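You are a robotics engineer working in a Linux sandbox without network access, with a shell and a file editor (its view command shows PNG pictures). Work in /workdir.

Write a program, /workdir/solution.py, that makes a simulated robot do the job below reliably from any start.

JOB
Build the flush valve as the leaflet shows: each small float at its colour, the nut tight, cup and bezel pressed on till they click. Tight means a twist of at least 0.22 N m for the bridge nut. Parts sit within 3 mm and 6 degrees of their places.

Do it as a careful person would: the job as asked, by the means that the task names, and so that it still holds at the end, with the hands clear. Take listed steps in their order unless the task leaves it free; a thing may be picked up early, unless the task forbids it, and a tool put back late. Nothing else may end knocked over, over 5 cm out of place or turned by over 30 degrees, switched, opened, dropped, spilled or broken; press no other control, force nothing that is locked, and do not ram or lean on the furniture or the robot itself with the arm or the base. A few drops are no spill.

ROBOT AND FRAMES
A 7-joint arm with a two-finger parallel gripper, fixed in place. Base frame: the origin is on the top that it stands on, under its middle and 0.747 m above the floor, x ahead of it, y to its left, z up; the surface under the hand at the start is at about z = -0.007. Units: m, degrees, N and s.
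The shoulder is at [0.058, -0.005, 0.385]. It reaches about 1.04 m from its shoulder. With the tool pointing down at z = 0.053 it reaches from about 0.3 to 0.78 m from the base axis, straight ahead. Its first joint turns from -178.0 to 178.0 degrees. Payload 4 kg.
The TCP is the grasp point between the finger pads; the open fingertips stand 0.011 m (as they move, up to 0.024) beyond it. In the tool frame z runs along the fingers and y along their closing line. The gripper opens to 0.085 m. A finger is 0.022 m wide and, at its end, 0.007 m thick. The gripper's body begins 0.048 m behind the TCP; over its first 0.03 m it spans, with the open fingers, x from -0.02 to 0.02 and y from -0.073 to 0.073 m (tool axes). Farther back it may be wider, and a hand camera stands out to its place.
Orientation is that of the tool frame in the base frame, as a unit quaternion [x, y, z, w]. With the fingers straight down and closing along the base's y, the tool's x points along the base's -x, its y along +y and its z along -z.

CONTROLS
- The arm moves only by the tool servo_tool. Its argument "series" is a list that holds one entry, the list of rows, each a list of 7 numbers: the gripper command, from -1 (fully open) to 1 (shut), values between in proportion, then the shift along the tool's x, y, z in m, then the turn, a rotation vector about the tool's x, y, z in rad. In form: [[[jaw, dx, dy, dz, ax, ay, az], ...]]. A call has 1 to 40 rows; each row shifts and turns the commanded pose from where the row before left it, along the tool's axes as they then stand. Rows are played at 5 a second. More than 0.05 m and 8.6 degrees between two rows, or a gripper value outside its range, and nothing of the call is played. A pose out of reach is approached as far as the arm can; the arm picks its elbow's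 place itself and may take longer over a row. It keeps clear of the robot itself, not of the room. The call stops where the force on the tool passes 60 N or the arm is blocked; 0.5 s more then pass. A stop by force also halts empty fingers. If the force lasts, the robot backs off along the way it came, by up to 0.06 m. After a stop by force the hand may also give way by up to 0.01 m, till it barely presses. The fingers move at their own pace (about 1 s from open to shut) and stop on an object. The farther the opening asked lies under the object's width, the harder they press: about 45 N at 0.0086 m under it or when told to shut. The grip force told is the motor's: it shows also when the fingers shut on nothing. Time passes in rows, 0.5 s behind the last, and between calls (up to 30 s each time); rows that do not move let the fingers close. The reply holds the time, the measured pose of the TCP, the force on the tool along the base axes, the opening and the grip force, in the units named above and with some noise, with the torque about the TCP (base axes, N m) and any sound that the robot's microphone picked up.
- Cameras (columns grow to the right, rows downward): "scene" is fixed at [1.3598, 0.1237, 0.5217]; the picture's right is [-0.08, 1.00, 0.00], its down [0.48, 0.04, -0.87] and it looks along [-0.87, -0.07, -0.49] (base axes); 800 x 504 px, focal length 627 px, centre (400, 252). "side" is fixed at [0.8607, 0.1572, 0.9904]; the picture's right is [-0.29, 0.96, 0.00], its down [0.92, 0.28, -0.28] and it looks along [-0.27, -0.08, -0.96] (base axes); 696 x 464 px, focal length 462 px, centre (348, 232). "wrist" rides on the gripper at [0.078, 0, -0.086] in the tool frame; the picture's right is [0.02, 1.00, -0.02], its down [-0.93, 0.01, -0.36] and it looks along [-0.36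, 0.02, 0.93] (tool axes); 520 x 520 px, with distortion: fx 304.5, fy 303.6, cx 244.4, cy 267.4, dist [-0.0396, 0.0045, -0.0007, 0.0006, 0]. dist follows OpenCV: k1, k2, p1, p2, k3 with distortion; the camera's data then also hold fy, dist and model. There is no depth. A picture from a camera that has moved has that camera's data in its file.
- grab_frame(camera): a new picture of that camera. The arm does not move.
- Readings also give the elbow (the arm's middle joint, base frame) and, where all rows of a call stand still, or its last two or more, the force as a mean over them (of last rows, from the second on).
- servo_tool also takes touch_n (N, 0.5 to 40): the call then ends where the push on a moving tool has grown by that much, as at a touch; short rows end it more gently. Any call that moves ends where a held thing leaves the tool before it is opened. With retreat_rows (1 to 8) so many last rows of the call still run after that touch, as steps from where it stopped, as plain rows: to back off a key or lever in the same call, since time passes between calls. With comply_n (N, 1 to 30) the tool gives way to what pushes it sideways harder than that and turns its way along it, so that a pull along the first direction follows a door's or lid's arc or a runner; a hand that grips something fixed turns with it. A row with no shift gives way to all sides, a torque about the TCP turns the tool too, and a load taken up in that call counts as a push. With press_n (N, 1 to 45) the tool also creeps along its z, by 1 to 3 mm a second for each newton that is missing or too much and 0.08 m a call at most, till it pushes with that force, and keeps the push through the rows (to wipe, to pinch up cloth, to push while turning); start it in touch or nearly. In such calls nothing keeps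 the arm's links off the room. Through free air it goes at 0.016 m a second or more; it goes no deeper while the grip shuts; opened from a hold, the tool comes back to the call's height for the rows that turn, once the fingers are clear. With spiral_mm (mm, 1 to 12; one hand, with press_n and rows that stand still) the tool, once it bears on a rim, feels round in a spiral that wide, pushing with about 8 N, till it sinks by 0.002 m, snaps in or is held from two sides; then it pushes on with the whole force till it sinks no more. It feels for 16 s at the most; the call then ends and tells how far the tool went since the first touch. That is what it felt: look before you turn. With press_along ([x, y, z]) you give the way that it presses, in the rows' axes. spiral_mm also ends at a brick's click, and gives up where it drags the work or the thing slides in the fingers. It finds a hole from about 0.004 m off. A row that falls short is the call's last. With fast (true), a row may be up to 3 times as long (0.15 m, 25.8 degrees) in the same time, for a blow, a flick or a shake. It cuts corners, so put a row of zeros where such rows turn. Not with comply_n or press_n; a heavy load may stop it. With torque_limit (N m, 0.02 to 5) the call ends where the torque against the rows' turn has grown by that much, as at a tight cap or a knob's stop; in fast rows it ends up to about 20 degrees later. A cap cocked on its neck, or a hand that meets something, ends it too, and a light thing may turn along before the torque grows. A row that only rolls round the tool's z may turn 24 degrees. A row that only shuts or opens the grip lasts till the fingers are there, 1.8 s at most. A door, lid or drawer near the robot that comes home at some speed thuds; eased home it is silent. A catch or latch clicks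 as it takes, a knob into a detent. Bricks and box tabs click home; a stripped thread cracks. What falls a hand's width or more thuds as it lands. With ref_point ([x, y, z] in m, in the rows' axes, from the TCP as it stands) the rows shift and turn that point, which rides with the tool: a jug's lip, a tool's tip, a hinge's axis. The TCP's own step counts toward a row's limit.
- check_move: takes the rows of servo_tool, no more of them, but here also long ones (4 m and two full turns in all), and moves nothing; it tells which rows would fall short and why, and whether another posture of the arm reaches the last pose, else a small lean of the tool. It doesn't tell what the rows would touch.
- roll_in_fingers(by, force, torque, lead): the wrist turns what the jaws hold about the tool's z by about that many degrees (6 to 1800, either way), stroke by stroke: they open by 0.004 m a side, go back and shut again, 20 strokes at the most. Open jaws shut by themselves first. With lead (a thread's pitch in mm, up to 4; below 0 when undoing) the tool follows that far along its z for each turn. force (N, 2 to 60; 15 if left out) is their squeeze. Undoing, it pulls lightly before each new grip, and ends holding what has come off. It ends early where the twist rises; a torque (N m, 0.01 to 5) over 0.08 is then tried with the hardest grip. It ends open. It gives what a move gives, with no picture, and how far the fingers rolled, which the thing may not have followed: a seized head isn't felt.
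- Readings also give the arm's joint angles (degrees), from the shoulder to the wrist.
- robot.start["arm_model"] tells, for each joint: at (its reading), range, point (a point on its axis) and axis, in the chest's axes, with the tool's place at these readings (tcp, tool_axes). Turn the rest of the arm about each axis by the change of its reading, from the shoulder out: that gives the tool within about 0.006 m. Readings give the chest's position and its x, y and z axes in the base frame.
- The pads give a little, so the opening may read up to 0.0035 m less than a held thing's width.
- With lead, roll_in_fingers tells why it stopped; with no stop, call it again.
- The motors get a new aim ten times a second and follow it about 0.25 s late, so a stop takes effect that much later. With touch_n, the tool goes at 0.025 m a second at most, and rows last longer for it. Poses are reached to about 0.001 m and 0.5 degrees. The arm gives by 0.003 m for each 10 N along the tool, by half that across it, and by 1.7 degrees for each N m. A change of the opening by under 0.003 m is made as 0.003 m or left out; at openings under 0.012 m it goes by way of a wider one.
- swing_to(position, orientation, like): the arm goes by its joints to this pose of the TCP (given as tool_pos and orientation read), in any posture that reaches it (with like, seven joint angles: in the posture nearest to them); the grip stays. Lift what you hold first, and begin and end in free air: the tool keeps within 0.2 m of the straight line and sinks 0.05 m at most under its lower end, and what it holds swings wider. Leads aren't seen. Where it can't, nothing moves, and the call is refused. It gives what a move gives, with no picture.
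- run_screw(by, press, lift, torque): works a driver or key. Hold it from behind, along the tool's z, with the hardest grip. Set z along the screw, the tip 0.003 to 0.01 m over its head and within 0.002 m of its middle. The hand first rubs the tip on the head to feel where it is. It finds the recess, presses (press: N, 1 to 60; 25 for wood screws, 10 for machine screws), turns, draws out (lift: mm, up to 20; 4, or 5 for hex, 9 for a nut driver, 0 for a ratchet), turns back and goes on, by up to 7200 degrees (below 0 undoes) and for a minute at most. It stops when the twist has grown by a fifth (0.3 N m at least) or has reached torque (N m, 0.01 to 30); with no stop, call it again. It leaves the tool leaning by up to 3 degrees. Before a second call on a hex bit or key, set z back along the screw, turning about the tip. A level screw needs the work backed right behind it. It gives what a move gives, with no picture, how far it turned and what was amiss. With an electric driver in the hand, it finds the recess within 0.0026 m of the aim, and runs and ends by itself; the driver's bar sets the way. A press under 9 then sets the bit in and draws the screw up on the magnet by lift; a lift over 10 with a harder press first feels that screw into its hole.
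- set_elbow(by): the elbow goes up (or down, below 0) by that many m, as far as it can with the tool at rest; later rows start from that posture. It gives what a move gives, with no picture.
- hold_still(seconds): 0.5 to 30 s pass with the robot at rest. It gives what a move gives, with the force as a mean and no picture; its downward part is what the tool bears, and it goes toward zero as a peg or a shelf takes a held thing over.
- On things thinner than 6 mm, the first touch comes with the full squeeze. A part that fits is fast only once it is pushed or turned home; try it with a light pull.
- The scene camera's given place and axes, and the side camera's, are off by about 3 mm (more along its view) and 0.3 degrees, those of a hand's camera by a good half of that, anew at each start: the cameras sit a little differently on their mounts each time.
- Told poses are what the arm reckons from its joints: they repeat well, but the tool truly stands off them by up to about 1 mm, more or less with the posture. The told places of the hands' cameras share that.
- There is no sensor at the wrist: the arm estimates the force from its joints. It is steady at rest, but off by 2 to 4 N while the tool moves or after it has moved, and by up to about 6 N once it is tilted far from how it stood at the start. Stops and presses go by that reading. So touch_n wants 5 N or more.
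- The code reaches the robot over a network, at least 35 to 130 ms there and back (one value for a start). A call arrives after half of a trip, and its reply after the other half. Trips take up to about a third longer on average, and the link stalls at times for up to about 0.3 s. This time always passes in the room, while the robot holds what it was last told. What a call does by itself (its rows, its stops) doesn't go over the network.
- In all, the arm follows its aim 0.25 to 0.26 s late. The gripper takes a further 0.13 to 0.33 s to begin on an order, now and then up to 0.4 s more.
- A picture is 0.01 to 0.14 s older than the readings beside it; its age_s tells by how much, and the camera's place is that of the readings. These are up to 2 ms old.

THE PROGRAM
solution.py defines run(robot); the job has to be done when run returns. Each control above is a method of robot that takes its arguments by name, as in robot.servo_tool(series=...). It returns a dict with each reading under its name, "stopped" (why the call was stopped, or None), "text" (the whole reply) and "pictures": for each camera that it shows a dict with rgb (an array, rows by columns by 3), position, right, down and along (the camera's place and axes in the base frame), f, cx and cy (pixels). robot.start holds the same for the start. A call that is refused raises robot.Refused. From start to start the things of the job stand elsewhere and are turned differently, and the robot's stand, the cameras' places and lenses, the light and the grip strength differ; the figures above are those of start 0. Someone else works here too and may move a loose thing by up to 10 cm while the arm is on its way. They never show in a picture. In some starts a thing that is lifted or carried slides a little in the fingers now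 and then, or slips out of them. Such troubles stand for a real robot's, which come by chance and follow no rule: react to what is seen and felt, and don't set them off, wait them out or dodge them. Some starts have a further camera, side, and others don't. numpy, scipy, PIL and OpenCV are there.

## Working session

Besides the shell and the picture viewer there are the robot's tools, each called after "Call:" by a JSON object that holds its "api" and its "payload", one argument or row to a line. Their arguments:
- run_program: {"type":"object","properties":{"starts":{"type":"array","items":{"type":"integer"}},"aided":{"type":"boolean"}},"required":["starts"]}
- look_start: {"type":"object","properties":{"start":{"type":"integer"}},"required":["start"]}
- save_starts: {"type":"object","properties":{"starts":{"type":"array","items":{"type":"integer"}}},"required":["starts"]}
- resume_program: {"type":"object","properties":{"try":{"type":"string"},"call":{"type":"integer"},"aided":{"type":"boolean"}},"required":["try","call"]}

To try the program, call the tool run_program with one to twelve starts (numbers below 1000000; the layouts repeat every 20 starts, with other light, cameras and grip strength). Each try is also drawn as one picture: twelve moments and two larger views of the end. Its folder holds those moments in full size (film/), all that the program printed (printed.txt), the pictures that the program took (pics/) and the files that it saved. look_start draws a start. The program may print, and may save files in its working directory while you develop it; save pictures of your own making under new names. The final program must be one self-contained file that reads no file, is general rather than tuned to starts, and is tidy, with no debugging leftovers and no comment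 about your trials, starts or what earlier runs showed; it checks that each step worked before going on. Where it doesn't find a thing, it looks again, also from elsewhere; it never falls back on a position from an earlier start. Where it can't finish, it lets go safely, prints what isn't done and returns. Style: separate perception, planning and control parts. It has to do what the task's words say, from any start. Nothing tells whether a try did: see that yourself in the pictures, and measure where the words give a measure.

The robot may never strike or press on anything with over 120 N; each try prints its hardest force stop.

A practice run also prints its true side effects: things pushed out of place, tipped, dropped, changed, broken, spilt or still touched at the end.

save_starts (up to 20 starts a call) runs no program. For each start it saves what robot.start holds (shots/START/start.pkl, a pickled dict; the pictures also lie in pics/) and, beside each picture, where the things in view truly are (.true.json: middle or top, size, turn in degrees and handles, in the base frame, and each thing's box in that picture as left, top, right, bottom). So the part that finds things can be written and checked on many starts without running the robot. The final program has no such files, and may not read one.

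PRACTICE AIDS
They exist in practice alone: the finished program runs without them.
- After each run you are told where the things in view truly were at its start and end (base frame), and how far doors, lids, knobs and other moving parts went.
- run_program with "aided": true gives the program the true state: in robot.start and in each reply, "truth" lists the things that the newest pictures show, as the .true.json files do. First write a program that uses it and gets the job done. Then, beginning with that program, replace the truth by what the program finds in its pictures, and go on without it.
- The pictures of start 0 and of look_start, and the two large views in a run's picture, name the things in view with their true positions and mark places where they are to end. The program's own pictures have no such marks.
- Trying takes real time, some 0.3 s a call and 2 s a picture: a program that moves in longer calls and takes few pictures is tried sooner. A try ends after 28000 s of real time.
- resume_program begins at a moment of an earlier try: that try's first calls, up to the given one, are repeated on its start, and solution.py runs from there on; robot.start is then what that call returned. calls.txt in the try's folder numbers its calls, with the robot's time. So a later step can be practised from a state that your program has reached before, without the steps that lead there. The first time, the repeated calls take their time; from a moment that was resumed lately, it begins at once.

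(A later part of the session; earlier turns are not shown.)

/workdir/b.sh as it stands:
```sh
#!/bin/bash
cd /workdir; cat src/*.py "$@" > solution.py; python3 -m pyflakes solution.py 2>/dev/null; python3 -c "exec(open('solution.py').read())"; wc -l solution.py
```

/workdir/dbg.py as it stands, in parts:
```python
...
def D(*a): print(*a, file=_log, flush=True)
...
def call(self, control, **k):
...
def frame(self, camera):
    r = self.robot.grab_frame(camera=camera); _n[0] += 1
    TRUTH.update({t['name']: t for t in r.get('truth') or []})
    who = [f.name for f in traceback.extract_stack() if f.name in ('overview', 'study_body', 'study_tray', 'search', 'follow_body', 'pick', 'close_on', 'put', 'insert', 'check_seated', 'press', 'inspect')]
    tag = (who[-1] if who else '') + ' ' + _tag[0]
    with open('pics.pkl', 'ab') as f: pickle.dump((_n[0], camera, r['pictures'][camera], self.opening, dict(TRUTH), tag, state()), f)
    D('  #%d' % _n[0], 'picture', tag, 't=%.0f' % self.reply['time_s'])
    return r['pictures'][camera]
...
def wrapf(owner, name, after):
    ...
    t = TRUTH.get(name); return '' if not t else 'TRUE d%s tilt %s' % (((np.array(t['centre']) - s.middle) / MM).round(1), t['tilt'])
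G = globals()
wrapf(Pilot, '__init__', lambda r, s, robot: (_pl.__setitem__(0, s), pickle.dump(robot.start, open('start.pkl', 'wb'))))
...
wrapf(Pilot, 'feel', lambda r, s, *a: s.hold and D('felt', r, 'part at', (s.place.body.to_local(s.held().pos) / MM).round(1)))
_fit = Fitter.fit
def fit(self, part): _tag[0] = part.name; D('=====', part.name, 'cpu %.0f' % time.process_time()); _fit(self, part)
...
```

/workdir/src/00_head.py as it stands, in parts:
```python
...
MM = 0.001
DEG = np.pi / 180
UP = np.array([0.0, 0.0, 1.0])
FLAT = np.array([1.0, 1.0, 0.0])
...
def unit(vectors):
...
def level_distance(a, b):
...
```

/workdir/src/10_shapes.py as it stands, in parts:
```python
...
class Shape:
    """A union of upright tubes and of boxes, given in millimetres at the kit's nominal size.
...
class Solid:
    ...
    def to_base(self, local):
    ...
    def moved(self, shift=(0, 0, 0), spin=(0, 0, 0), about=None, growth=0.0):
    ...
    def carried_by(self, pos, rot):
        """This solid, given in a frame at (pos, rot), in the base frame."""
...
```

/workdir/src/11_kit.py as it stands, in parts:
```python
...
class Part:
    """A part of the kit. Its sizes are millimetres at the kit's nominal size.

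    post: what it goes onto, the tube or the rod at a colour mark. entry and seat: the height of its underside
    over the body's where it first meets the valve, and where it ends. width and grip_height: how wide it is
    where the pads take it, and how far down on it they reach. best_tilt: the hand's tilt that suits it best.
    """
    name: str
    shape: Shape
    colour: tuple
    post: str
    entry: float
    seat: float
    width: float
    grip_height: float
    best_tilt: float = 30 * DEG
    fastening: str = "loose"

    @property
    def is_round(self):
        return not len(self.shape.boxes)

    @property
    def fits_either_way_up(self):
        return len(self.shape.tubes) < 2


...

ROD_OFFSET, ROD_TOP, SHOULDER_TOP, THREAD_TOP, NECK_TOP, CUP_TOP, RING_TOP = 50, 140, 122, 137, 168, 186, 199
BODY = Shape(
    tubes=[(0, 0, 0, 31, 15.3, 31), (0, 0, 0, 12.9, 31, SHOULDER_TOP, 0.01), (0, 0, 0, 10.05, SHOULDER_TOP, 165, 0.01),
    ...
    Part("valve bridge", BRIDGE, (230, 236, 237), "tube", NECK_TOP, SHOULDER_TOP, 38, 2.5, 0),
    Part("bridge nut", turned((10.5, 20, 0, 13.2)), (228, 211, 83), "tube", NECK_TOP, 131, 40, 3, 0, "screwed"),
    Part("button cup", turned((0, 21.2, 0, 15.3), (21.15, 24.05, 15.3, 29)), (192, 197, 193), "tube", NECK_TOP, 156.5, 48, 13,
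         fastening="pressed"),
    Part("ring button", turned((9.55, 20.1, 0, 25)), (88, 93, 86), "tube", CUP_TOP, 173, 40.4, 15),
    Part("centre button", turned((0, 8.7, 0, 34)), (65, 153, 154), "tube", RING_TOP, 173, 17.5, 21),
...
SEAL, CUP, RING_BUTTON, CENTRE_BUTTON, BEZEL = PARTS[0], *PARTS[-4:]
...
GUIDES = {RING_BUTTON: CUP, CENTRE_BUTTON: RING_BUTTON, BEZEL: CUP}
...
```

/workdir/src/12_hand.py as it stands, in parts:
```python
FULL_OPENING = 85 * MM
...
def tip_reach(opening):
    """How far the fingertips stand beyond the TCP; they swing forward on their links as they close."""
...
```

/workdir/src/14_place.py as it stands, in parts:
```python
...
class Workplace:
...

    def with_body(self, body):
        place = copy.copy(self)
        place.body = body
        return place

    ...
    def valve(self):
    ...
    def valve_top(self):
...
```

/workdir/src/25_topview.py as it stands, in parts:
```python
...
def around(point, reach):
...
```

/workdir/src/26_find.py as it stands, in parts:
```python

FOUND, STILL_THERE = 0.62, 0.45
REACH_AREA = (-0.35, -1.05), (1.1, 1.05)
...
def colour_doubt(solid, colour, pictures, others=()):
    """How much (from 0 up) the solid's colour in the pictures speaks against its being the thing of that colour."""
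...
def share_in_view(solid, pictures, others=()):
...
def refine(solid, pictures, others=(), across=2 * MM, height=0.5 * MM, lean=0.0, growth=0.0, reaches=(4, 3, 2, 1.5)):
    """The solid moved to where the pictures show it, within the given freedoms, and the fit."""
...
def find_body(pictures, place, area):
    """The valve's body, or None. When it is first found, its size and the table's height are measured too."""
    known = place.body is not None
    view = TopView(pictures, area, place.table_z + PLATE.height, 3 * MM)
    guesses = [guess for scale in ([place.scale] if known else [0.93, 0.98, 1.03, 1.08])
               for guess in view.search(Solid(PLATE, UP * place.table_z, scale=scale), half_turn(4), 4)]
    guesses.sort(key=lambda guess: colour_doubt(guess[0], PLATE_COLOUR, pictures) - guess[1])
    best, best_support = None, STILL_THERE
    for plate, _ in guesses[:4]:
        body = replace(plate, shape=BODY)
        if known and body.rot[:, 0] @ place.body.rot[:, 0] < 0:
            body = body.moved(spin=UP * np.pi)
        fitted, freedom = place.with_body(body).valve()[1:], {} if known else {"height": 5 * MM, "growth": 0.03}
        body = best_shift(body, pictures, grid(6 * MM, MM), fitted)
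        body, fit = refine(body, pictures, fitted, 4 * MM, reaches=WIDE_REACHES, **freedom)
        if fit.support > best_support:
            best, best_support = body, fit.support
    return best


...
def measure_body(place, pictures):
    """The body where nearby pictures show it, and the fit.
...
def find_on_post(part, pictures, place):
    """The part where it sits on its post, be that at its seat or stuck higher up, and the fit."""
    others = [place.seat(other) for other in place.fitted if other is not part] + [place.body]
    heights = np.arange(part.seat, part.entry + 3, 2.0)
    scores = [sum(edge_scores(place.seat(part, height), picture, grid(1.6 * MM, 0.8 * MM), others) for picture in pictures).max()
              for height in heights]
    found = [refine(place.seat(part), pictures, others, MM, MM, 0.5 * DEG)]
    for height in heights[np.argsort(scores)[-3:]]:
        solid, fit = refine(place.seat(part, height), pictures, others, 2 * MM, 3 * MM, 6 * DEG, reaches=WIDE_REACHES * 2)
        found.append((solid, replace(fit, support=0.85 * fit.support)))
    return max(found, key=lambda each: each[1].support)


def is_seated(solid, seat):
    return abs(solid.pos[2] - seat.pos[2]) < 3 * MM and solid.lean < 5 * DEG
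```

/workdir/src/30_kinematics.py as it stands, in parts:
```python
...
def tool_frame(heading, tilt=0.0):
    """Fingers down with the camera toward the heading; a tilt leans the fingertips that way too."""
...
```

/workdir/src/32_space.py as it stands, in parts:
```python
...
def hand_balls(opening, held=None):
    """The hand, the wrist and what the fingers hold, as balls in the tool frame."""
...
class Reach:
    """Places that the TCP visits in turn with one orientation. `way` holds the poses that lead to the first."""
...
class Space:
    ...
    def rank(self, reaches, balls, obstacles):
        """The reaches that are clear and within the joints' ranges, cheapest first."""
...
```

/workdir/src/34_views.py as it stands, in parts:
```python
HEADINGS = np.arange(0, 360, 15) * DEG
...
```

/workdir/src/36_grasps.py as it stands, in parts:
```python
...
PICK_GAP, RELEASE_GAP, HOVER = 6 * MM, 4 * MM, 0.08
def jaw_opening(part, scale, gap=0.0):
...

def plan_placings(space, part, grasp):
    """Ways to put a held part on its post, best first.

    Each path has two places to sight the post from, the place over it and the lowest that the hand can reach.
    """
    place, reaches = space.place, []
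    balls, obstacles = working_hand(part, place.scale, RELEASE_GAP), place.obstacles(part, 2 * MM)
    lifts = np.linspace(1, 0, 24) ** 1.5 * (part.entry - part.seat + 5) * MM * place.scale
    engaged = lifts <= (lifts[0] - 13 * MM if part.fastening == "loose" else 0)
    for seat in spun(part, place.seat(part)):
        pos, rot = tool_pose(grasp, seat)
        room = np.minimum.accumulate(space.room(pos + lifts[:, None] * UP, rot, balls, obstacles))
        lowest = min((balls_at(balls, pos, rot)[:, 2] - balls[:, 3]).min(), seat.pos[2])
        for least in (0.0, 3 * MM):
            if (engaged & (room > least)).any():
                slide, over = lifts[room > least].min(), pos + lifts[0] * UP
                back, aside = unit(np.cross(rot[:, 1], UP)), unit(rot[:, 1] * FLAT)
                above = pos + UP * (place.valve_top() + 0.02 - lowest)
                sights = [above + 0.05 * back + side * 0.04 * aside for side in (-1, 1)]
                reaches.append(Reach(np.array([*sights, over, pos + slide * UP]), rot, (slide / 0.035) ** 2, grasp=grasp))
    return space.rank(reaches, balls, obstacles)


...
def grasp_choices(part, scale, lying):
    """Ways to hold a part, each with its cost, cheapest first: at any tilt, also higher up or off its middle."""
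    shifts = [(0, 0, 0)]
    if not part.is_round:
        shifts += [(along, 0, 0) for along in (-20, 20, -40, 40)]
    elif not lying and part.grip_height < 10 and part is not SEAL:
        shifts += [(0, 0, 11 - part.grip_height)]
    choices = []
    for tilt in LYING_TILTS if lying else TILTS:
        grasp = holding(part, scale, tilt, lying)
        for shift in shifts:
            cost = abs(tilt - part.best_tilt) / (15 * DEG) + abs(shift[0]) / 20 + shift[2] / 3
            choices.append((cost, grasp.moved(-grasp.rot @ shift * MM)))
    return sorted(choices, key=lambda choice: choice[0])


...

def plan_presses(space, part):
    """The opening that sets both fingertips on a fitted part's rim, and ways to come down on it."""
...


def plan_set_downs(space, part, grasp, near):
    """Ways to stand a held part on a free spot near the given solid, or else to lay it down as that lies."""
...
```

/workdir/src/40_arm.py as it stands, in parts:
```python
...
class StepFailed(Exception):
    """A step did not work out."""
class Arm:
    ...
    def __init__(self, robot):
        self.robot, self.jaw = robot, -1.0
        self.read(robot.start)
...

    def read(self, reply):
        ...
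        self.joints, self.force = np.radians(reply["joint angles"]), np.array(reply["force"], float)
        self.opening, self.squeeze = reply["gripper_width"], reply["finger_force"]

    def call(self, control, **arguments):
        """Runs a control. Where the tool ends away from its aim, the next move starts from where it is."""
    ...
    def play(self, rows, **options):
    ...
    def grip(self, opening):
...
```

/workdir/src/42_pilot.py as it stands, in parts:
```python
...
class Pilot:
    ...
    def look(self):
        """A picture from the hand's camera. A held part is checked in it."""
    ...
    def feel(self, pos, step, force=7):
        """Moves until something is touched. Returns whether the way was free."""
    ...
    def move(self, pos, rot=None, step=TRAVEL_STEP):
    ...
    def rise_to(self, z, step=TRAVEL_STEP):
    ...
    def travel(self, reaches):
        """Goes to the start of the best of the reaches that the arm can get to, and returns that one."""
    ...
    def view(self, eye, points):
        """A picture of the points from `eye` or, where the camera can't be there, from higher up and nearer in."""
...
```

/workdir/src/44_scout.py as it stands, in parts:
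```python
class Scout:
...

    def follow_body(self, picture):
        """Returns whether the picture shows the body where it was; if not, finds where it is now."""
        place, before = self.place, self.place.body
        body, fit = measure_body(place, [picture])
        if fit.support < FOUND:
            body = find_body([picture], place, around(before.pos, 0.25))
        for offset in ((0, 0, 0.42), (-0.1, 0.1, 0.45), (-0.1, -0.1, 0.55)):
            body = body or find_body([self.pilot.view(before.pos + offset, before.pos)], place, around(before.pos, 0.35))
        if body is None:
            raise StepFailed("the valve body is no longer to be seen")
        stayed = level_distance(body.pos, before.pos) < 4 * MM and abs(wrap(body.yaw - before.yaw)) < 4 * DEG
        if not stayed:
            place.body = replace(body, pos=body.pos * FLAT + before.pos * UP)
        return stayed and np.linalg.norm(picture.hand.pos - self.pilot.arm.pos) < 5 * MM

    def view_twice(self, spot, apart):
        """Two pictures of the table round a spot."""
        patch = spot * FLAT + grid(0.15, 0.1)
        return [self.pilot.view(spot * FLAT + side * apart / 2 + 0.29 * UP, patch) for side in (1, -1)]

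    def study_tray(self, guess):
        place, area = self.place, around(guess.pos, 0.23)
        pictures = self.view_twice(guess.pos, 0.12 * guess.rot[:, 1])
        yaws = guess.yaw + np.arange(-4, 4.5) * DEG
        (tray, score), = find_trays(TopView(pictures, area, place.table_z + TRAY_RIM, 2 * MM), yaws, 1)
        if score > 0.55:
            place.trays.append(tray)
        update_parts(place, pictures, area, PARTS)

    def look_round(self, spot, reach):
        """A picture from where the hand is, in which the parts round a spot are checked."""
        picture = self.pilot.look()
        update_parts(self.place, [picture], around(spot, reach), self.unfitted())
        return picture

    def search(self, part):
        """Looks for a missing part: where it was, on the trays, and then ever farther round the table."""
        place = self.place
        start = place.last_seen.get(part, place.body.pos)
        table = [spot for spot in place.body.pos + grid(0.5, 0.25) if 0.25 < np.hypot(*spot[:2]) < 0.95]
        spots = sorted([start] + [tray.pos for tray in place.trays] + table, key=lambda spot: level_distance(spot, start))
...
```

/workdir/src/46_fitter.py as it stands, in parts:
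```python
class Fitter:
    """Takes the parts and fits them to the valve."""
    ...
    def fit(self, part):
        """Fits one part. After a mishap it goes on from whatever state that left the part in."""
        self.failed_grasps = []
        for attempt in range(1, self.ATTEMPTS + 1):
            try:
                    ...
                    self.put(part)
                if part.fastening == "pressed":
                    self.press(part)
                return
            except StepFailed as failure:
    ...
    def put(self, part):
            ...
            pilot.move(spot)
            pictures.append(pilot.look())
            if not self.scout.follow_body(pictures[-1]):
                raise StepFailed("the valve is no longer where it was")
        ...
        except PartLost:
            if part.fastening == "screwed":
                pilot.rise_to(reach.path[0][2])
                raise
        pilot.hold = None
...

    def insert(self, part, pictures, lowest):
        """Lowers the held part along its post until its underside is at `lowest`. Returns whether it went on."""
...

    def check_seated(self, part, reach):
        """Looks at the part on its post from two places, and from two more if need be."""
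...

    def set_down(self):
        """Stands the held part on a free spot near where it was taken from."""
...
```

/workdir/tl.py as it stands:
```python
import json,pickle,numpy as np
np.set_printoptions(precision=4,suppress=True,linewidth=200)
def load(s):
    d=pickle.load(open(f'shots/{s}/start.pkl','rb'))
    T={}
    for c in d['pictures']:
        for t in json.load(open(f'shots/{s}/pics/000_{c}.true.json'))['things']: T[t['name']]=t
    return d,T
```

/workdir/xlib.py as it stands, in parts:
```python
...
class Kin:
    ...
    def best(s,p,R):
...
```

```bash
cd /workdir && cat src/20_camera.py src/22_fit.py src/24_mount.py src/25_topview.py; cat dv.py
```

```text
# ======================================================================================================
# Perception
# ======================================================================================================

class Picture:
    """One image with the camera that took it; `axes` holds right, down and along as rows."""

    def __init__(self, data):
        self.rgb = np.asarray(data["rgb"], np.uint8)
        self.eye = np.array(data["position"], float)
        self.axes = np.array([data["right"], data["down"], data["along"]], float)
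        self.focal = np.array([data["f"], data.get("fy", data["f"])], float)
        self.centre = np.array([data["cx"], data["cy"]], float) - PIXEL_SHIFT
        self.lens = np.array(data.get("dist", np.zeros(5)), float)
        self.size = np.array(self.rgb.shape[1::-1])
        self.hand = self.held = None
        self.smooth = cv2.GaussianBlur(self.rgb.astype(np.float32), (0, 0), 0.7)

    def project(self, points):
        """Pixels of base-frame points; those behind or far beside the camera land outside the image."""
        local = (points - self.eye) @ self.axes.T
        depth = np.maximum(local[..., 2], 1e-4)
        x, y = local[..., 0] / depth, local[..., 1] / depth
        k1, k2, p1, p2, k3 = self.lens
        xc, yc = np.clip(x, -2, 2), np.clip(y, -2, 2)
        r2 = np.minimum(x * x + y * y, 2.2)
        gain = 1 + r2 * (k1 + r2 * (k2 + r2 * k3))
        u = x * gain + 2 * p1 * xc * yc + p2 * (r2 + 2 * xc * xc)
        v = y * gain + 2 * p2 * xc * yc + p1 * (r2 + 2 * yc * yc)
        return np.clip(np.stack([u, v], -1), -20, 20) * self.focal + self.centre

    def rays(self, pixels):
        """Base-frame directions of the lines of sight through pixels."""
        matrix = np.array([[self.focal[0], 0, self.centre[0]], [0, self.focal[1], self.centre[1]], [0, 0, 1]])
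        flat = cv2.undistortPoints(np.asarray(pixels, float).reshape(-1, 1, 2), matrix, self.lens)[:, 0]
        return np.c_[flat, np.ones(len(flat))] @ self.axes

    def on_level(self, pixels, z):
        """Where the lines of sight through pixels meet the level plane at height z."""
        rays = self.rays(pixels)
        return self.eye + rays * ((z - self.eye[2]) / np.minimum(rays[:, 2:], -0.05))

    def inside(self, pixels, border=3):
        return ((pixels >= border) & (pixels <= self.size - 1 - border)).all(-1)

    def shows(self, points, solids=(), border=3):
        """Which points lie in the image with neither the hand nor one of the solids before them."""
        seen = self.inside(self.project(points), border)
        for solid in filter(None, [self.hand, self.held, *solids]):
            if seen.any():
                seen[seen] = ~solid.hides(points[seen], self.eye)
        return seen

    @cached_property
    def clear(self):
        """An image that is 1 where neither the hand nor the picture's border is near, and 0 elsewhere."""
        pixels = np.stack(np.meshgrid(*(np.arange(1.5, size, 4) for size in self.size)), -1)
        seen = self.shows(self.eye + 0.5 * self.rays(pixels)).reshape(pixels.shape[:2])
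        return cv2.erode(cv2.resize(seen.astype(np.float32), tuple(self.size)), np.ones((5, 5)))

    def colours(self, pixels):
        return sample(self.smooth, pixels)

    def contrast(self, pixels, normals):
        """Size of the colour step across each pixel along its normal, with the step along the edge taken off."""
        across = self.colours(pixels + normals) - self.colours(pixels - normals)
        tangents = normals[..., ::-1] * (1, -1)
        along = self.colours(pixels + tangents) - self.colours(pixels - tangents)
        return np.maximum(np.linalg.norm(across, axis=-1) - 1.5 * np.linalg.norm(along, axis=-1), 0)


def sample(image, pixels):
    """Bilinear lookup for any array of pixels."""
    flat = np.asarray(pixels, np.float32).reshape(-1, 2)
    grid = np.zeros((len(flat) // 1024 + 1, 1024, 2), np.float32)
    grid.reshape(-1, 2)[:len(flat)] = flat
    values = cv2.remap(image, grid, None, cv2.INTER_LINEAR, borderMode=cv2.BORDER_REPLICATE)
    return values.reshape(-1, *image.shape[2:])[:len(flat)].reshape(*np.shape(pixels)[:-1], *image.shape[2:])


def image_edges(solid, picture, local, tangents):
    """Pixels of a solid's edge points, the edges' normals there and how many pixels a metre of edge covers."""
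    pixels = picture.project(solid.to_base(local))
    along = (picture.project(solid.to_base(local + tangents * 1e-4)) - pixels) / 1e-4
    return pixels, unit(along[:, ::-1] * (1, -1)), np.linalg.norm(along, axis=1)


def visible_edges(solid, picture, others=()):
    """The solid's edge points that the picture shows, with their tangents, pixels, normals and weights.

    Points that lie so near another edge that the two blur into one get little weight.
    """
    local, tangents, numbers = solid.shape.outline(solid.to_local(picture.eye))
    seen = picture.shows(solid.to_base(local), others)
    local, tangents, numbers = local[seen], tangents[seen], numbers[seen]
    pixels, normals, stretch = image_edges(solid, picture, local, tangents)
    weights = np.ones(len(local))
    if len(local) > 1:
        weights = np.clip(stretch / np.percentile(stretch, 75), 0, 1)
        pairs = cKDTree(pixels).query_pairs(5.0, output_type="ndarray")
        a, b = np.r_[pairs, pairs[:, ::-1]].T
        gap = np.abs(((pixels[a] - pixels[b]) * normals[a]).sum(1))
        crowded = (numbers[a] != numbers[b]) & (np.abs((normals[a] * normals[b]).sum(1)) > 0.9)
        weights[np.unique(a[crowded & (gap > 0.6) & (gap < 2.6)])] *= 0.25
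    return local, tangents, pixels, normals, weights


def find_edges(picture, pixels, normals, reach):
    """Offset along each normal to the best nearby colour step, and how clear that step is (0 to 1)."""
    steps = np.arange(-reach - 0.5, reach + 0.6, 0.5)
    spots = pixels[:, None] + steps[:, None] * normals[:, None]
    normal, tangent = normals[:, None], (normals[:, ::-1] * (1, -1))[:, None]
    change = sum(picture.colours(spots + k * tangent + 0.75 * normal)
                 - picture.colours(spots + k * tangent - 0.75 * normal) for k in (-1, 0, 1))
    size = np.linalg.norm(change, axis=-1) / 3
    left, middle, right = size[:, :-2], size[:, 1:-1], size[:, 2:]
    merit = np.sqrt(middle) * ((middle >= left) & (middle > right)) * np.exp(-0.5 * (steps[1:-1] / reach) ** 2)
    rows, best = np.arange(len(pixels)), merit.argmax(1)
    left, middle, right = left[rows, best], middle[rows, best], right[rows, best]
    offset = steps[1:-1][best] + np.clip(0.25 * (right - left) / np.maximum(2 * middle - left - right, 1e-6), -0.3, 0.3)
    return offset, np.clip((middle - 4) / 14, 0, 1) * (merit[rows, best] > 0)


@dataclass
class Fit:
    values: np.ndarray
    spread: np.ndarray
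    support: float
    shown: float


def fit_edges(place, spread, pictures, others=(), reaches=(4, 3, 2, 1.5)):
    """Fits place(values, picture) -> Solid to the pictures' edges, from zeros with the given prior spread.

    `support` is the share of the visible outline that lies on an edge, `shown` how much outline was visible.
    """
    spread = np.asarray(spread, float)
    values, identity = np.zeros(len(spread)), np.eye(len(spread))
    result = Fit(values, spread, 0.0, 0.0)
    for reach in reaches:
        found = []
        for picture in pictures:
            local, _, pixels, normals, weights = visible_edges(place(values * spread, picture), picture, others)
            if len(local) > 5:
                nudged = [picture.project(place((values + 0.01 * e) * spread, picture).to_base(local)) for e in identity]
                slopes = np.stack([((n - pixels) * normals).sum(1) / 0.01 for n in nudged], 1)
                found.append((slopes, weights, *find_edges(picture, pixels, normals, reach)))
        if not found:
            return Fit(values * spread, spread, 0.0, 0.0)
        slopes, weights, offsets, clearness = (np.concatenate(column) for column in zip(*found))
        step = np.zeros(len(spread))
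        for softness in reach * np.array([1.0, 0.6, 0.4, 0.3, 0.3]):
            trust = weights * clearness / (1 + ((offsets - slopes @ step) / softness) ** 2) ** 2
            normal = slopes.T @ (slopes * trust[:, None]) + identity
            step = np.linalg.solve(normal, slopes.T @ (trust * offsets) - values)
        values = values + step
        on_edge = (np.abs(offsets - slopes @ step) < 0.9) * np.minimum(3 * clearness, 1)
        result = Fit(values * spread, np.sqrt(np.diag(np.linalg.inv(normal))) * spread,
                     float(weights @ on_edge / weights.sum()), float(weights.sum()))
    return result


def edge_scores(solid, picture, shifts, others=()):
    """How well the solid's outline lies on the picture's edges (0 to 1) for each of many small shifts."""
    local, _, _, normals, weights = visible_edges(solid, picture, others)
    if len(local) < 10:
        return np.zeros(len(shifts))
    keep = slice(None, None, 1 + len(local) // 200)
    pixels = picture.project(solid.to_base(local[keep]) + np.asarray(shifts)[:, None])
    contrast = picture.contrast(pixels, normals[keep]) * picture.inside(pixels)
    return contrast / (contrast + 15) @ weights[keep] / weights[keep].sum()


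def grid(reach, step, first=(1, 0, 0), second=(0, 1, 0)):
    """Shifts that fill a disc in the plane of two directions."""
    ticks = np.arange(-int(reach / step), int(reach / step) + 1) * step
    a, b = (g.ravel() for g in np.meshgrid(ticks, ticks))
    keep = np.hypot(a, b) <= reach + 1e-9
    return np.outer(a[keep], first) + np.outer(b[keep], second)


class CameraMount:
    """Where the hand's camera truly sits, found from how it sees the open finger pads."""

    def __init__(self, data, tool_pos, tool_rot):
        picture = Picture(data)
        self.told_eye = tool_rot.T @ (picture.eye - tool_pos)
        self.told_axes = picture.axes @ tool_rot
        self.eye, self.axes = self.told_eye, self.told_axes
        self.samples, self.blank = [], picture

    def refine(self, data, opening):
        """Adds a picture taken with the fingers fully open. Returns whether the pads were found in it."""
        picture = Picture(data)
        picture.eye, picture.axes = self.told_eye, self.told_axes
        pads = Solid(pad_outline(opening), np.zeros(3))
        sideways = grid(4 * MM, 0.4 * MM, *picture.axes[:2])
        shifts = np.vstack([sideways + picture.axes[2] * depth for depth in np.arange(-8.4, 8.5, 0.7) * MM])
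        pads = pads.moved(shifts[edge_scores(pads, picture, shifts).argmax()])
        fit = fit_edges(lambda v, _: pads.moved(v[:3], v[3:]), [3 * MM] * 3 + [0.2 * DEG] * 3, [picture],
                        reaches=(2, 1.5, 1.5))
        if fit.support < 0.75:
            return False
        self.samples.append(np.r_[pads.pos + fit.values[:3], fit.values[3:]])
        shift, spin = np.split(np.median(self.samples, 0), 2)
        self.eye, self.axes = turn(spin).T @ (self.told_eye - shift), self.told_axes @ turn(spin)
        return True

    def picture(self, data, opening):
        """The picture with its camera corrected, and with the hand that covers part of it."""
        picture = Picture(data)
        tool_rot = turn(turn_vector(picture.axes.T @ self.told_axes))
        tool_pos = picture.eye - tool_rot @ self.told_eye
        picture.eye, picture.axes = tool_pos + tool_rot @ self.eye, self.axes @ tool_rot.T
        picture.hand = Solid(Shape(boxes=finger_boxes(opening) + [PALM_BOX]), tool_pos, tool_rot)
        return picture

    def would_show(self, points, tool_pos, tool_rot, fingers):
        """Which points a picture from that tool pose would show clear of the fingers and of its border."""
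        picture = copy.copy(self.blank)
        picture.eye, picture.axes = tool_pos + tool_rot @ self.eye, self.axes @ tool_rot.T
        picture.hand = Solid(fingers, tool_pos, tool_rot)
        return picture.shows(points, border=15)


class TopView:
    """Pictures laid onto a level plane, as a map of its colours and of the directions of the edges in it."""

    def __init__(self, pictures, area, z, cell):
        low, high = area
        self.z, self.cell = z, cell
        self.points = np.stack(np.meshgrid(np.arange(low[0], high[0], cell), np.arange(low[1], high[1], cell), z), -1)[:, :, 0]
        edges = colours = count = 0
        for picture in pictures:
            pixels = picture.project(self.points)
            seen, rgb = (sample(picture.clear, pixels) > 0.9)[..., None], picture.colours(pixels)
            gx, gy = cv2.Sobel(rgb, -1, 1, 0) / 4, cv2.Sobel(rgb, -1, 0, 1) / 4
            # The doubled angle makes an edge count the same whichever side is the brighter.
            doubled = np.stack([(gx * gx - gy * gy).sum(-1), 2 * (gx * gy).sum(-1)], -1)
            power = np.linalg.norm(doubled, axis=-1, keepdims=True)
            grain = 8 * np.median(power[seen]) + 10 if seen.any() else 1
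            edges, colours, count = edges + seen * doubled / (power + grain), colours + seen * rgb, count + seen
        self.edges, self.colours = (np.float32(total / np.maximum(count, 1)) for total in (edges, colours))

    def cell_of(self, point):
        return np.round((point - self.points[0, 0])[1::-1] / self.cell).astype(int)

    def match(self, points, tangents):
        """For each cell, how well an outline put there lies along the edges (up to 1)."""
        cells = np.round(points[:, :2] / self.cell).astype(int)
        reach, (tx, ty) = np.abs(cells).max(0), tangents[:, :2].T
        kernel = np.zeros((2 * reach[1] + 1, 2 * reach[0] + 1, 2), np.float32)
        np.add.at(kernel, tuple((cells + reach).T[::-1]), np.c_[ty * ty - tx * tx, -2 * tx * ty] / (tx @ tx + ty @ ty))
        return sum(cv2.filter2D(self.edges[..., k], -1, kernel[..., k], borderType=cv2.BORDER_CONSTANT) for k in (0, 1))

    def peaks(self, scores, count, apart):
        """The best cells of a stack of score maps: for each its point, its layer and its score."""
        best, layers = np.max(scores, 0), np.argmax(scores, 0)
        found = []
        for _ in range(count):
            row, column = np.unravel_index(best.argmax(), best.shape)
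            found.append((self.points[row, column], layers[row, column], float(best[row, column])))
            cv2.circle(best, (int(column), int(row)), int(apart / self.cell), -1.0, -1)
        return found

    def search(self, solid, yaws, count):
        """Likely places of a solid, which stands over the origin, by its edges at the height of the plane."""
        local, tangents, _ = solid.shape.outline(solid.to_local(100 * UP))
        points, tangents = solid.to_base(local), tangents @ solid.rot.T
        level = np.abs(points[:, 2] - self.z) < (1.5 * MM if abs(solid.axis[2]) > 0.9 else solid.radius)
        scores = [self.match(points[level] @ turn(-UP * yaw), tangents[level] @ turn(-UP * yaw)) for yaw in yaws]
        return [(solid.moved(point * FLAT, UP * yaws[layer], np.zeros(3)), score)
                for point, layer, score in self.peaks(scores, count, solid.radius)]


def around(point, reach):
    return point - reach, point + reach


def segments(ends, step):
    """Points along straight segments, with their tangents."""
    runs = [np.linspace(a, b, int(np.linalg.norm(b - a) / step)) for a, b in ends]
    return np.vstack(runs), np.vstack([np.tile(unit(run[-1] - run[0]), (len(run), 1)) for run in runs])
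import glob,pickle,mont
from tl import *
for _f in sorted(glob.glob('/workdir/src/*.py')): exec(compile(open(_f).read(),_f,'exec'))
def overlay(P,solids,c=None,r=60,out=400,others=(),gamma=1.0):
    if c is None: c=P.project(solids[0].middle)
    c=np.array(c,float); k=out/(2*r)
    M=np.array([[k,0,out/2-c[0]*k],[0,k,out/2-c[1]*k]])
    im=cv2.warpAffine(P.rgb,M,(out,out),flags=cv2.INTER_CUBIC)
    if gamma!=1: im=(255*(im/255)**gamma).astype(np.uint8)
    for s in solids:
        _,_,px,n,w=visible_edges(s,P,others)
        for u,ww in zip(px,w):
            cv2.circle(im,tuple(np.round((M@np.r_[u,1])*16).astype(int)),14,(255,0,255) if ww>0.3 else (0,255,255),-1,cv2.LINE_AA,4)
    return im
```

```bash
cd /workdir && python3 pv.py 013_start1 4 0.7 "check_seated valve bridge" "put bridge nut" "insert bridge nut" 424 426 428
```

```text
(no output)
```

View /workdir/v/a.png

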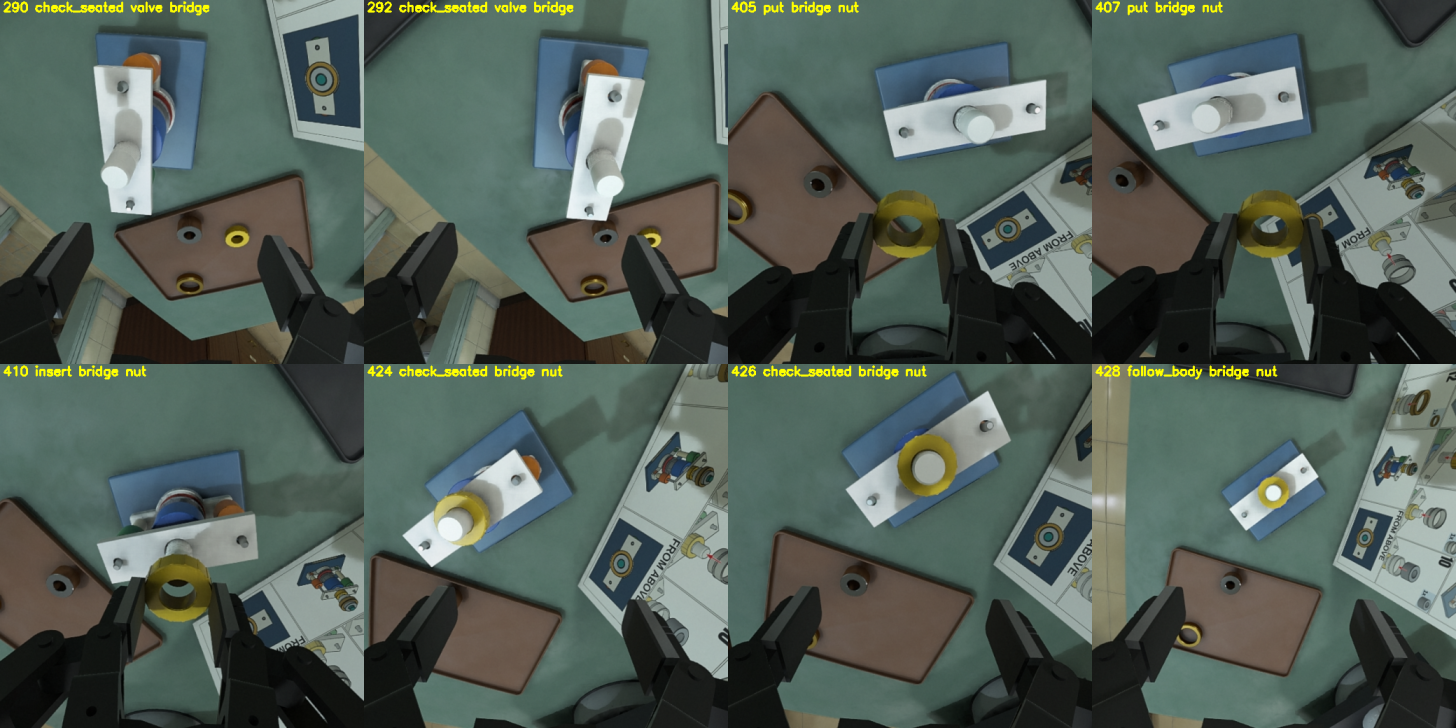

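```bash
cd /workdir && grep -h -E "roll|snap" runs/010_start1[0-5]/log.txt | cut -c1-330 | head -30; grep -h -B6 "snap" runs/010_start10/log.txt | cut -c1-200
```

```text
  #261 roll_ {'by': 720, 'force': 20, 'torque': 0.3, 'lead': 1.5} p [627.5  19.2 151.5] err [0. 0. 0.] F [-1.6  1.9 -0.2] M [-0.2  -0.46  0.05] w 57.3/0  fingers rolled: 720.0 | strokes: 6
  #262 picture wrist roll
  #263 roll_ {'by': 720, 'force': 20, 'torque': 0.3, 'lead': 1.5} p [627.7  19.1 149.6] err [0. 0. 0.] F [-2.   1.   0.3] M [-0.21 -0.42  0.07] w 57.3/0 the twist at the wrist rose to the torque asked for fingers rolled: 452.0 | strokes: 5 | stopped: the twist at the wrist rose to the torque asked for
  #264 picture wrist roll
  #303 servo {'press_n': 25} p [627.8  19.6 197.4] err [ 0.   0.1 -1.1] F [-8.1  1.4 25.5] M [-0.05  0.25  0.09] w 35.2/7  heard: snap
  #388 servo {'press_n': 25} p [627.1  19.1 199.5] err [ 0.2  0.7 -1.3] F [-6.9  2.  24.5] M [-0.18  0.31  0.18] w 41.6/6  heard: snap
  #257 roll_ {'by': 720, 'force': 20, 'torque': 0.3, 'lead': 1.5} p [561.4  -6.6 147.1] err [0. 0. 0.] F [ 1.8  0.9 -1. ] M [-0.17  0.3   0.17] w 54.2/0  fingers rolled: 720.0 | strokes: 5
  #258 picture wrist roll
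  #259 roll_ {'by': 720, 'force': 20, 'torque': 0.3, 'lead': 1.5} p [562.1  -6.1 145.9] err [0. 0. 0.] F [ 1.6 -0.9  0.3] M [0.12 0.14 0.15] w 54.2/0 the twist at the wrist rose to the torque asked for fingers rolled: 250.0 | strokes: 4 | stopped: the twist at the wrist rose to the torque asked for
  #260 picture wrist roll
  #298 servo {'press_n': 35} p [562.6  -5.6 195.1] err [-0.2  0.8 -1.2] F [-4.9  0.5 35.1] M [0.   0.76 0.17] w 33.9/7  heard: snap
  #400 servo {'press_n': 15} p [563.4  -7.8 197.7] err [0. 0. 0.] F [-0.9 -1.1 17.3] M [0.   0.39 0.17] w 40.6/7  heard: snap
  #285 roll_ {'by': 720, 'force': 20, 'torque': 0.3, 'lead': 1.5} p [538.4 -43.4 157.7] err [0. 0. 0.] F [-0.1 -1.2  0.9] M [ 0.24 -0.17  0.08] w 58.8/0  fingers rolled: 720.0 | strokes: 5
  #286 picture wrist roll
  #287 roll_ {'by': 720, 'force': 20, 'torque': 0.3, 'lead': 1.5} p [538.9 -43.5 154.9] err [0. 0. 0.] F [0.1 0.2 0.1] M [-0.04 -0.03  0.07] w 58.8/0 the twist at the wrist rose to the torque asked for fingers rolled: 495.0 | strokes: 5 | stopped: the twist at the wrist rose to the torque asked for
  #288 picture wrist roll
  #325 servo {'press_n': 25} p [538.1 -44.1 207.2] err [0. 0. 0.] F [-8.6 -0.9 25.5] M [0.04 0.   0.09] w 37.9/8  heard: snap
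  #417 servo {'press_n': 35} p [538.2 -44.  209.1] err [0. 0. 0.] F [-10.7   0.2  33.6] M [ 0.01  0.15 -0.02] w 45.1/10  heard: snap
  #262 roll_ {'by': 720, 'force': 20, 'torque': 0.3, 'lead': 1.5} p [539.  -23.8 153.1] err [0. 0. 0.] F [-2.7  1.6  0.2] M [-0.18 -0.34 -0.04] w 55.1/0  fingers rolled: 720.0 | strokes: 5
  #263 picture wrist roll
  #264 roll_ {'by': 720, 'force': 20, 'torque': 0.3, 'lead': 1.5} p [538.7 -23.2 149.9] err [0. 0. 0.] F [-1.5  0.2 -0.5] M [-0.07 -0.13  0.02] w 55.1/0 the twist at the wrist rose to the torque asked for fingers rolled: 553.0 | strokes: 6 | stopped: the twist at the wrist rose to the torque asked for
  #265 picture wrist roll
  #298 servo {'press_n': 35} p [541.8 -25.2 199.4] err [-0.4  0.  -0.7] F [-7.1 -1.7 33.9] M [0.21 0.36 0.15] w 35.6/6  heard: snap
  #259 roll_ {'by': 720, 'force': 20, 'torque': 0.3, 'lead': 1.5} p [475.2 408.6 161.3] err [0. 0. 0.] F [-2.6 -0.2 -0.3] M [ 0.05 -0.49 -0.05] w 61.5/0  fingers rolled: 720.0 | strokes: 6
  #260 picture wrist roll
  #261 roll_ {'by': 720, 'force': 20, 'torque': 0.3, 'lead': 1.5} p [475.2 408.7 160.6] err [0. 0. 0.] F [-0.6  0.2  0.8] M [ 0.15 -0.07  0.01] w 61.9/0 the twist at the wrist rose to the torque asked for fingers rolled: 240.0 | strokes: 4 | stopped: the twist at the wrist rose to the torque asked for
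  #262 picture wrist roll
  #295 servo {'press_n': 25} p [474.9 408.9 211.3] err [ 0.2  0.2 -1.2] F [-5.8 -7.5 24.7] M [-0.02  0.35 -0.11] w 38.4/9  heard: snap
  #391 servo {'press_n': 25} p [474.1 409.2 213.9] err [ 0.2  0.5 -1.2] F [-6.5 -6.6 24.8] M [-0.22  0.06 -0.01] w 44.9/6  heard: snap
```

```bash
cd /workdir && python3 - <<'E'
import re
def sub(f,a,b):
    s=open(f).read(); assert s.count(a)==1,(f,a,s.count(a)); open(f,'w').write(s.replace(a,b))
open('ed.py','w').write('''def sub(f,a,b):
    f='/workdir/'+(f if f.endswith('.py') else __import__('glob').glob('src/'+f+'*',root_dir='/workdir')[0])
    s=open(f).read(); assert s.count(a)==1,(f,a,s.count(a)); open(f,'w').write(s.replace(a,b))
def between(f,a,b,new):
    f='/workdir/'+(f if f.endswith('.py') else __import__('glob').glob('src/'+f+'*',root_dir='/workdir')[0])
    s=open(f).read(); assert s.count(a)==1,(f,a,s.count(a)); i=s.index(a); j=s.index(b,i+1) if b else len(s); open(f,'w').write(s[:i]+new+s[j:])
''')
from ed import *
sub('36','part.grip_height < 10 and part is not SEAL:','part.grip_height < 10 and part.shape.height > 18 * MM:')
between('36','def plan_presses','def plan_set_downs','''def plan_fastenings(space, part):
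    """The fingers' opening, and ways to come down along a fitted part's axis: round the nut, or onto a rim."""
    place, rest = space.place, space.place.seat(part, part.seat + part.run)
    if part.fastening == "screwed":
        opening = jaw_opening(part, place.scale, RELEASE_GAP)
        pos = rest.to_base(part.grip_height * MM * UP) + tip_reach(jaw_opening(part, place.scale)) * UP
    else:
        opening = (44.6 * MM if part is BEZEL else part.shape.tubes[-1, 2:4].sum() - 7 * MM) * place.scale
        pos = rest.top + tip_reach(opening) * UP
    above = rest.pos * FLAT + UP * (place.valve_top() + tip_reach(opening) + 0.025)
    reaches = [Reach(np.array([above, pos]), tool_frame(heading)) for heading in HEADINGS]
    return opening, space.rank(reaches, hand_balls(opening), place.fixtures)


''')
sub('11','''    where the pads take it, and how far down on it they reach. best_tilt: the hand's tilt that suits it best.
''','''    where the pads take it, and how far down on it they reach. best_tilt: the hand's tilt that suits it best.
    run: how far over its seat it rests until it is screwed or pressed home.
''')
sub('11','''    fastening: str = "loose"
''','''    fastening: str = "loose"
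    run: float = 0.0
''')
sub('11','40, 3, 0, "screwed")','40, 3, 0, "screwed", 5)')
sub('11','''48, 13,
         fastening="pressed")''','''48, 13,
         fastening="pressed", run=2)''')
sub('11','''57, 3,
         fastening="pressed")''','''57, 3,
         fastening="pressed", run=2)''')
sub('11','SHOULDER_TOP, THREAD_TOP, NECK_TOP, CUP_TOP, RING_TOP = 50, 140, 122, 137, 168','SHOULDER_TOP, NECK_TOP, CUP_TOP, RING_TOP = 50, 140, 122, 168')
sub('26','FOUND, STILL_THERE = 0.62, 0.45','FOUND, BODY_SHOWN, STILL_THERE = 0.62, 0.55, 0.45')
sub('26','None, STILL_THERE\n','None, BODY_SHOWN if known else STILL_THERE\n')
between('26','def is_seated',None,'''def is_seated(solid, seat, run):
    return -3 * MM < solid.pos[2] - seat.pos[2] < (3 + run) * MM and solid.lean < 5 * DEG
''')
between('44','    def follow_body','    def view_twice','''    def follow_body(self, picture):
        """Returns whether the picture shows the body where it was; if not, looks from above where it is now."""
        place, before = self.place, self.place.body
        body, fit = measure_body(place, [picture])
        if fit.support > BODY_SHOWN and level_distance(body.pos, before.pos) < 3 * MM:
            return True
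        for offset in ((0, 0, 0.42), (-0.1, 0.1, 0.45), (-0.1, -0.1, 0.55)):
            body = find_body([self.pilot.view(before.pos + offset, before.pos)], place, around(before.pos, 0.3))
            if body is not None:
                place.move_body(body)
                return False
        raise StepFailed("the valve body is no longer to be seen")

    def expect_body(self):
        """A picture from where the hand is, which has to show the body where it was."""
        picture = self.pilot.look()
        if not self.follow_body(picture):
            raise StepFailed("the valve is no longer where it was")
        return picture

    def inspect(self, part, pictures, run):
        """Checks that a part is on its post, at most `run` over its seat; from two more places if the pictures don't say so."""
        place = self.place
        if not self.follow_body(pictures[-1]):
            pictures = self.view_post(part)
        solid, fit = find_on_post(part, pictures, place)
        if fit.support < STILL_THERE or not is_seated(solid, place.seat(part), run):
            pictures = self.view_post(part)
            solid, fit = find_on_post(part, pictures, place)
        if fit.support - colour_doubt(solid, part.colour, pictures) < 0.3:
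            place.fitted.remove(part)
            place.last_seen[part] = place.seat(part).middle
            raise StepFailed("it is not on its post")
        if not is_seated(solid, place.seat(part), part.run):
            place.fitted.remove(part)
            place.loose[part] = solid
        if not is_seated(solid, place.seat(part), run):
            raise StepFailed("it is above its seat")

    def view_post(self, part):
        seat = self.place.seat(part)
        over = seat.top * FLAT + UP * (self.place.valve_top() + 0.15)
        return [self.pilot.view(over + side * 0.09 * seat.rot[:, 1], seat.top) for side in (1, -1)]

''')
sub('14','''    def with_body(''','''    def move_body(self, body):
        self.body = replace(body, pos=body.pos * FLAT + self.table_z * UP)

    def with_body(''')
sub('26','''    others = [place.seat(other) for other in place.fitted if other is not part] + [place.body]
    heights''','''    place.move_body(measure_body(place, pictures)[0])
    others = [place.seat(other) for other in place.fitted if other is not part] + [place.body]
    heights''')
sub('46','''                if part.fastening == "pressed":
                    self.press(part)
''','''                if part.fastening != "loose":
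                    self.fasten(part)
''')
sub('46','''        self.failed_grasps = []
        for attempt''','''        self.failed_grasps, self.arm.clicked = [], False
        for attempt''')
between('46','''            pictures.append(pilot.look())
            if not self.scout.follow_body''','    def insert','''            pictures.append(self.scout.expect_body())
        with suppress(PartLost):
            if not self.insert(part, pictures, reach.grasp.carried_by(reach.path[-1], reach.rot).pos[2]):
                pilot.rise_to(reach.path[0][2])
                self.set_down()
                raise StepFailed("it would not go on")
        pilot.hold = None
        place.fitted.append(part)
        arm.grip(jaw_opening(part, place.scale, RELEASE_GAP))
        self.withdraw(part, part.run)

    def withdraw(self, part, run):
        """Takes the empty hand up off the valve and looks at how the part sits."""
        pilot, pictures = self.pilot, []
        pilot.rise_to(self.place.valve_top() + 0.05, 0.015)
        self.arm.grip(FULL_OPENING)
        for spot in sighting_spots(self.arm.aim_pos, self.arm.aim_rot):
            pilot.move(spot)
            pictures.append(pilot.look())
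        self.scout.inspect(part, pictures, run)

    def aim(self, part, pictures):
        """The part's seat, by the pictures of the valve and of the part that is to guide it."""
        place = self.place
        body, _ = measure_body(place, pictures)
        place.move_body(body)
        seat = place.with_body(body).seat(part)
        if part in GUIDES:
            others = [place.seat(other) for other in place.fitted if other is not GUIDES[part]]
            guide, fit = refine(place.with_body(body).seat(GUIDES[part]), pictures, others, across=MM)
            if fit.support > STILL_THERE:
                seat = seat.moved((guide.pos - seat.pos) * FLAT)
        return seat

''')
sub('46','''        if part.fastening == "screwed":
            lowest = place.seat(part, THREAD_TOP).pos[2]
''','''        lowest += part.run * MM
''')
between('46','    def check_seated','    def set_down','''    def fasten(self, part):
        """Screws or presses a part home."""
        pilot = self.pilot
        opening, reaches = plan_fastenings(self.space, part)
        above, pos = pilot.travel(reaches).path
        self.scout.expect_body()
        self.arm.grip(opening)
        try:
            (self.tighten if part.fastening == "screwed" else self.press)(pos)
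        finally:
            self.withdraw(part, 0)

    def tighten(self, pos):
        """Takes the fingers down round the nut and turns it until the twist reaches NUT_TORQUE."""
        if not self.pilot.feel(pos, 3 * MM):
            raise StepFailed("the fingers met something")
        for _ in range(3):
            stop = self.arm.call("roll_in_fingers", by=720, force=20, torque=self.NUT_TORQUE, lead=NUT_PITCH)["stopped"]
            if stop:
                break
        if "torque asked for" not in (stop or ""):
            raise StepFailed("it did not get tight")

    def press(self, pos):
        """Presses on the part's rim with both fingertips, harder and harder, until it clicks."""
        arm = self.arm
        self.pilot.feel(pos - 6 * MM * UP, 2 * MM)
        for force in (15, 25, 35, 45):
            arm.play([[0] * 6] * 10, press_n=force)
            if arm.clicked:
                return
        for _ in range(4):
            if not arm.clicked and arm.force[2] < 52:
                arm.play([[0, 0, 0.7 * MM, 0, 0, 0], [0] * 6])
        if not arm.clicked:
            raise StepFailed("it did not click")

''')
sub('11','''BODY = Shape(''','''NUT_PITCH = 1.5
BODY = Shape(''')
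sub('40','self.robot, self.jaw = robot, -1.0','self.robot, self.jaw, self.clicked = robot, -1.0, False')
sub('40','''reply["finger_force"]
''','''reply["finger_force"]
        self.clicked |= "snap" in (reply.get("heard") or "")
''')
sub('36','''                back, aside = unit(np.cross(rot[:, 1], UP)), unit(rot[:, 1] * FLAT)
                above = pos + UP * (place.valve_top() + 0.02 - lowest)
                sights = [above + 0.05 * back + side * 0.04 * aside for side in (-1, 1)]
''','''                sights = sighting_spots(pos + UP * (place.valve_top() + 0.02 - lowest), rot)
''')
sub('36','''def plan_placings(''','''def sighting_spots(above, rot):
    """Two places behind a place over the valve, from which the camera sees the valve past the fingers."""
    back, aside = unit(np.cross(rot[:, 1], UP)), unit(rot[:, 1] * FLAT)
    return [above + 0.05 * back + side * 0.04 * aside for side in (-1, 1)]


def plan_placings(''')
sub('36','''    reaches = [Reach(np.array([above, pos]), tool_frame(heading)) for heading in HEADINGS]
''','''    reaches = [Reach(np.array([above, pos, *sighting_spots(above, rot)]), rot) for rot in map(tool_frame, HEADINGS)]
''')
sub('46','above, pos = pilot.travel(reaches).path','pos = pilot.travel(reaches).path[1]')
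sub('dbg.py',"'check_seated', 'press', 'inspect'","'withdraw', 'fasten', 'view_post'")
sub('dbg.py',"_fit = Fitter.fit","""def _lr(P, s, *a):
    v = share_in_view(s.place.body, [P], s.place.valve()[1:])
    if v > 0.1: D('bodyinview %.2f' % v, 'sup %.2f shown %.0f' % (lambda f: (f.support, f.shown))(_mb(s.place, [P])[1]))
wrapf(Scout, 'look_round', _lr)
_fit = Fitter.fit""")
sub('dbg.py',"G = globals()","G = globals(); _mb = measure_body")
E
./b.sh dbg.py
cat > sm.sh <<'E'
#!/bin/bash
for r in "$@"; do echo -n "$r"; grep -E "=====|^body |^on post|^hold|^felt|snap|roll_|FAILED" runs/$r/log.txt | sed -E 's/ +/ /g; s/ \]/]/' | awk '/=====/{printf "\n%s: ", $2" "$3; next} /^body/{printf "b%s ", $NF; next} /^hold/{printf "h%s%s ", $4, ($5=="SLID"?"SLID":""); next} /^felt/{printf "[%s %s ", substr($2,1,1), $NF; next} /snap/{printf "SNAP %s ", $3; next} /roll_/{printf "ROLL "; next} /FAILED/{printf "FAIL "; next} /^on post/{for(i=1;i<=NF;i++) if($i=="sup") printf "P%s(%s %s) ", $(i+1), $(i-3), $(i-1)}' | sed 's/0\././g'; echo; done
E
chmod +x sm.sh
```

```text
1952 solution.py
```

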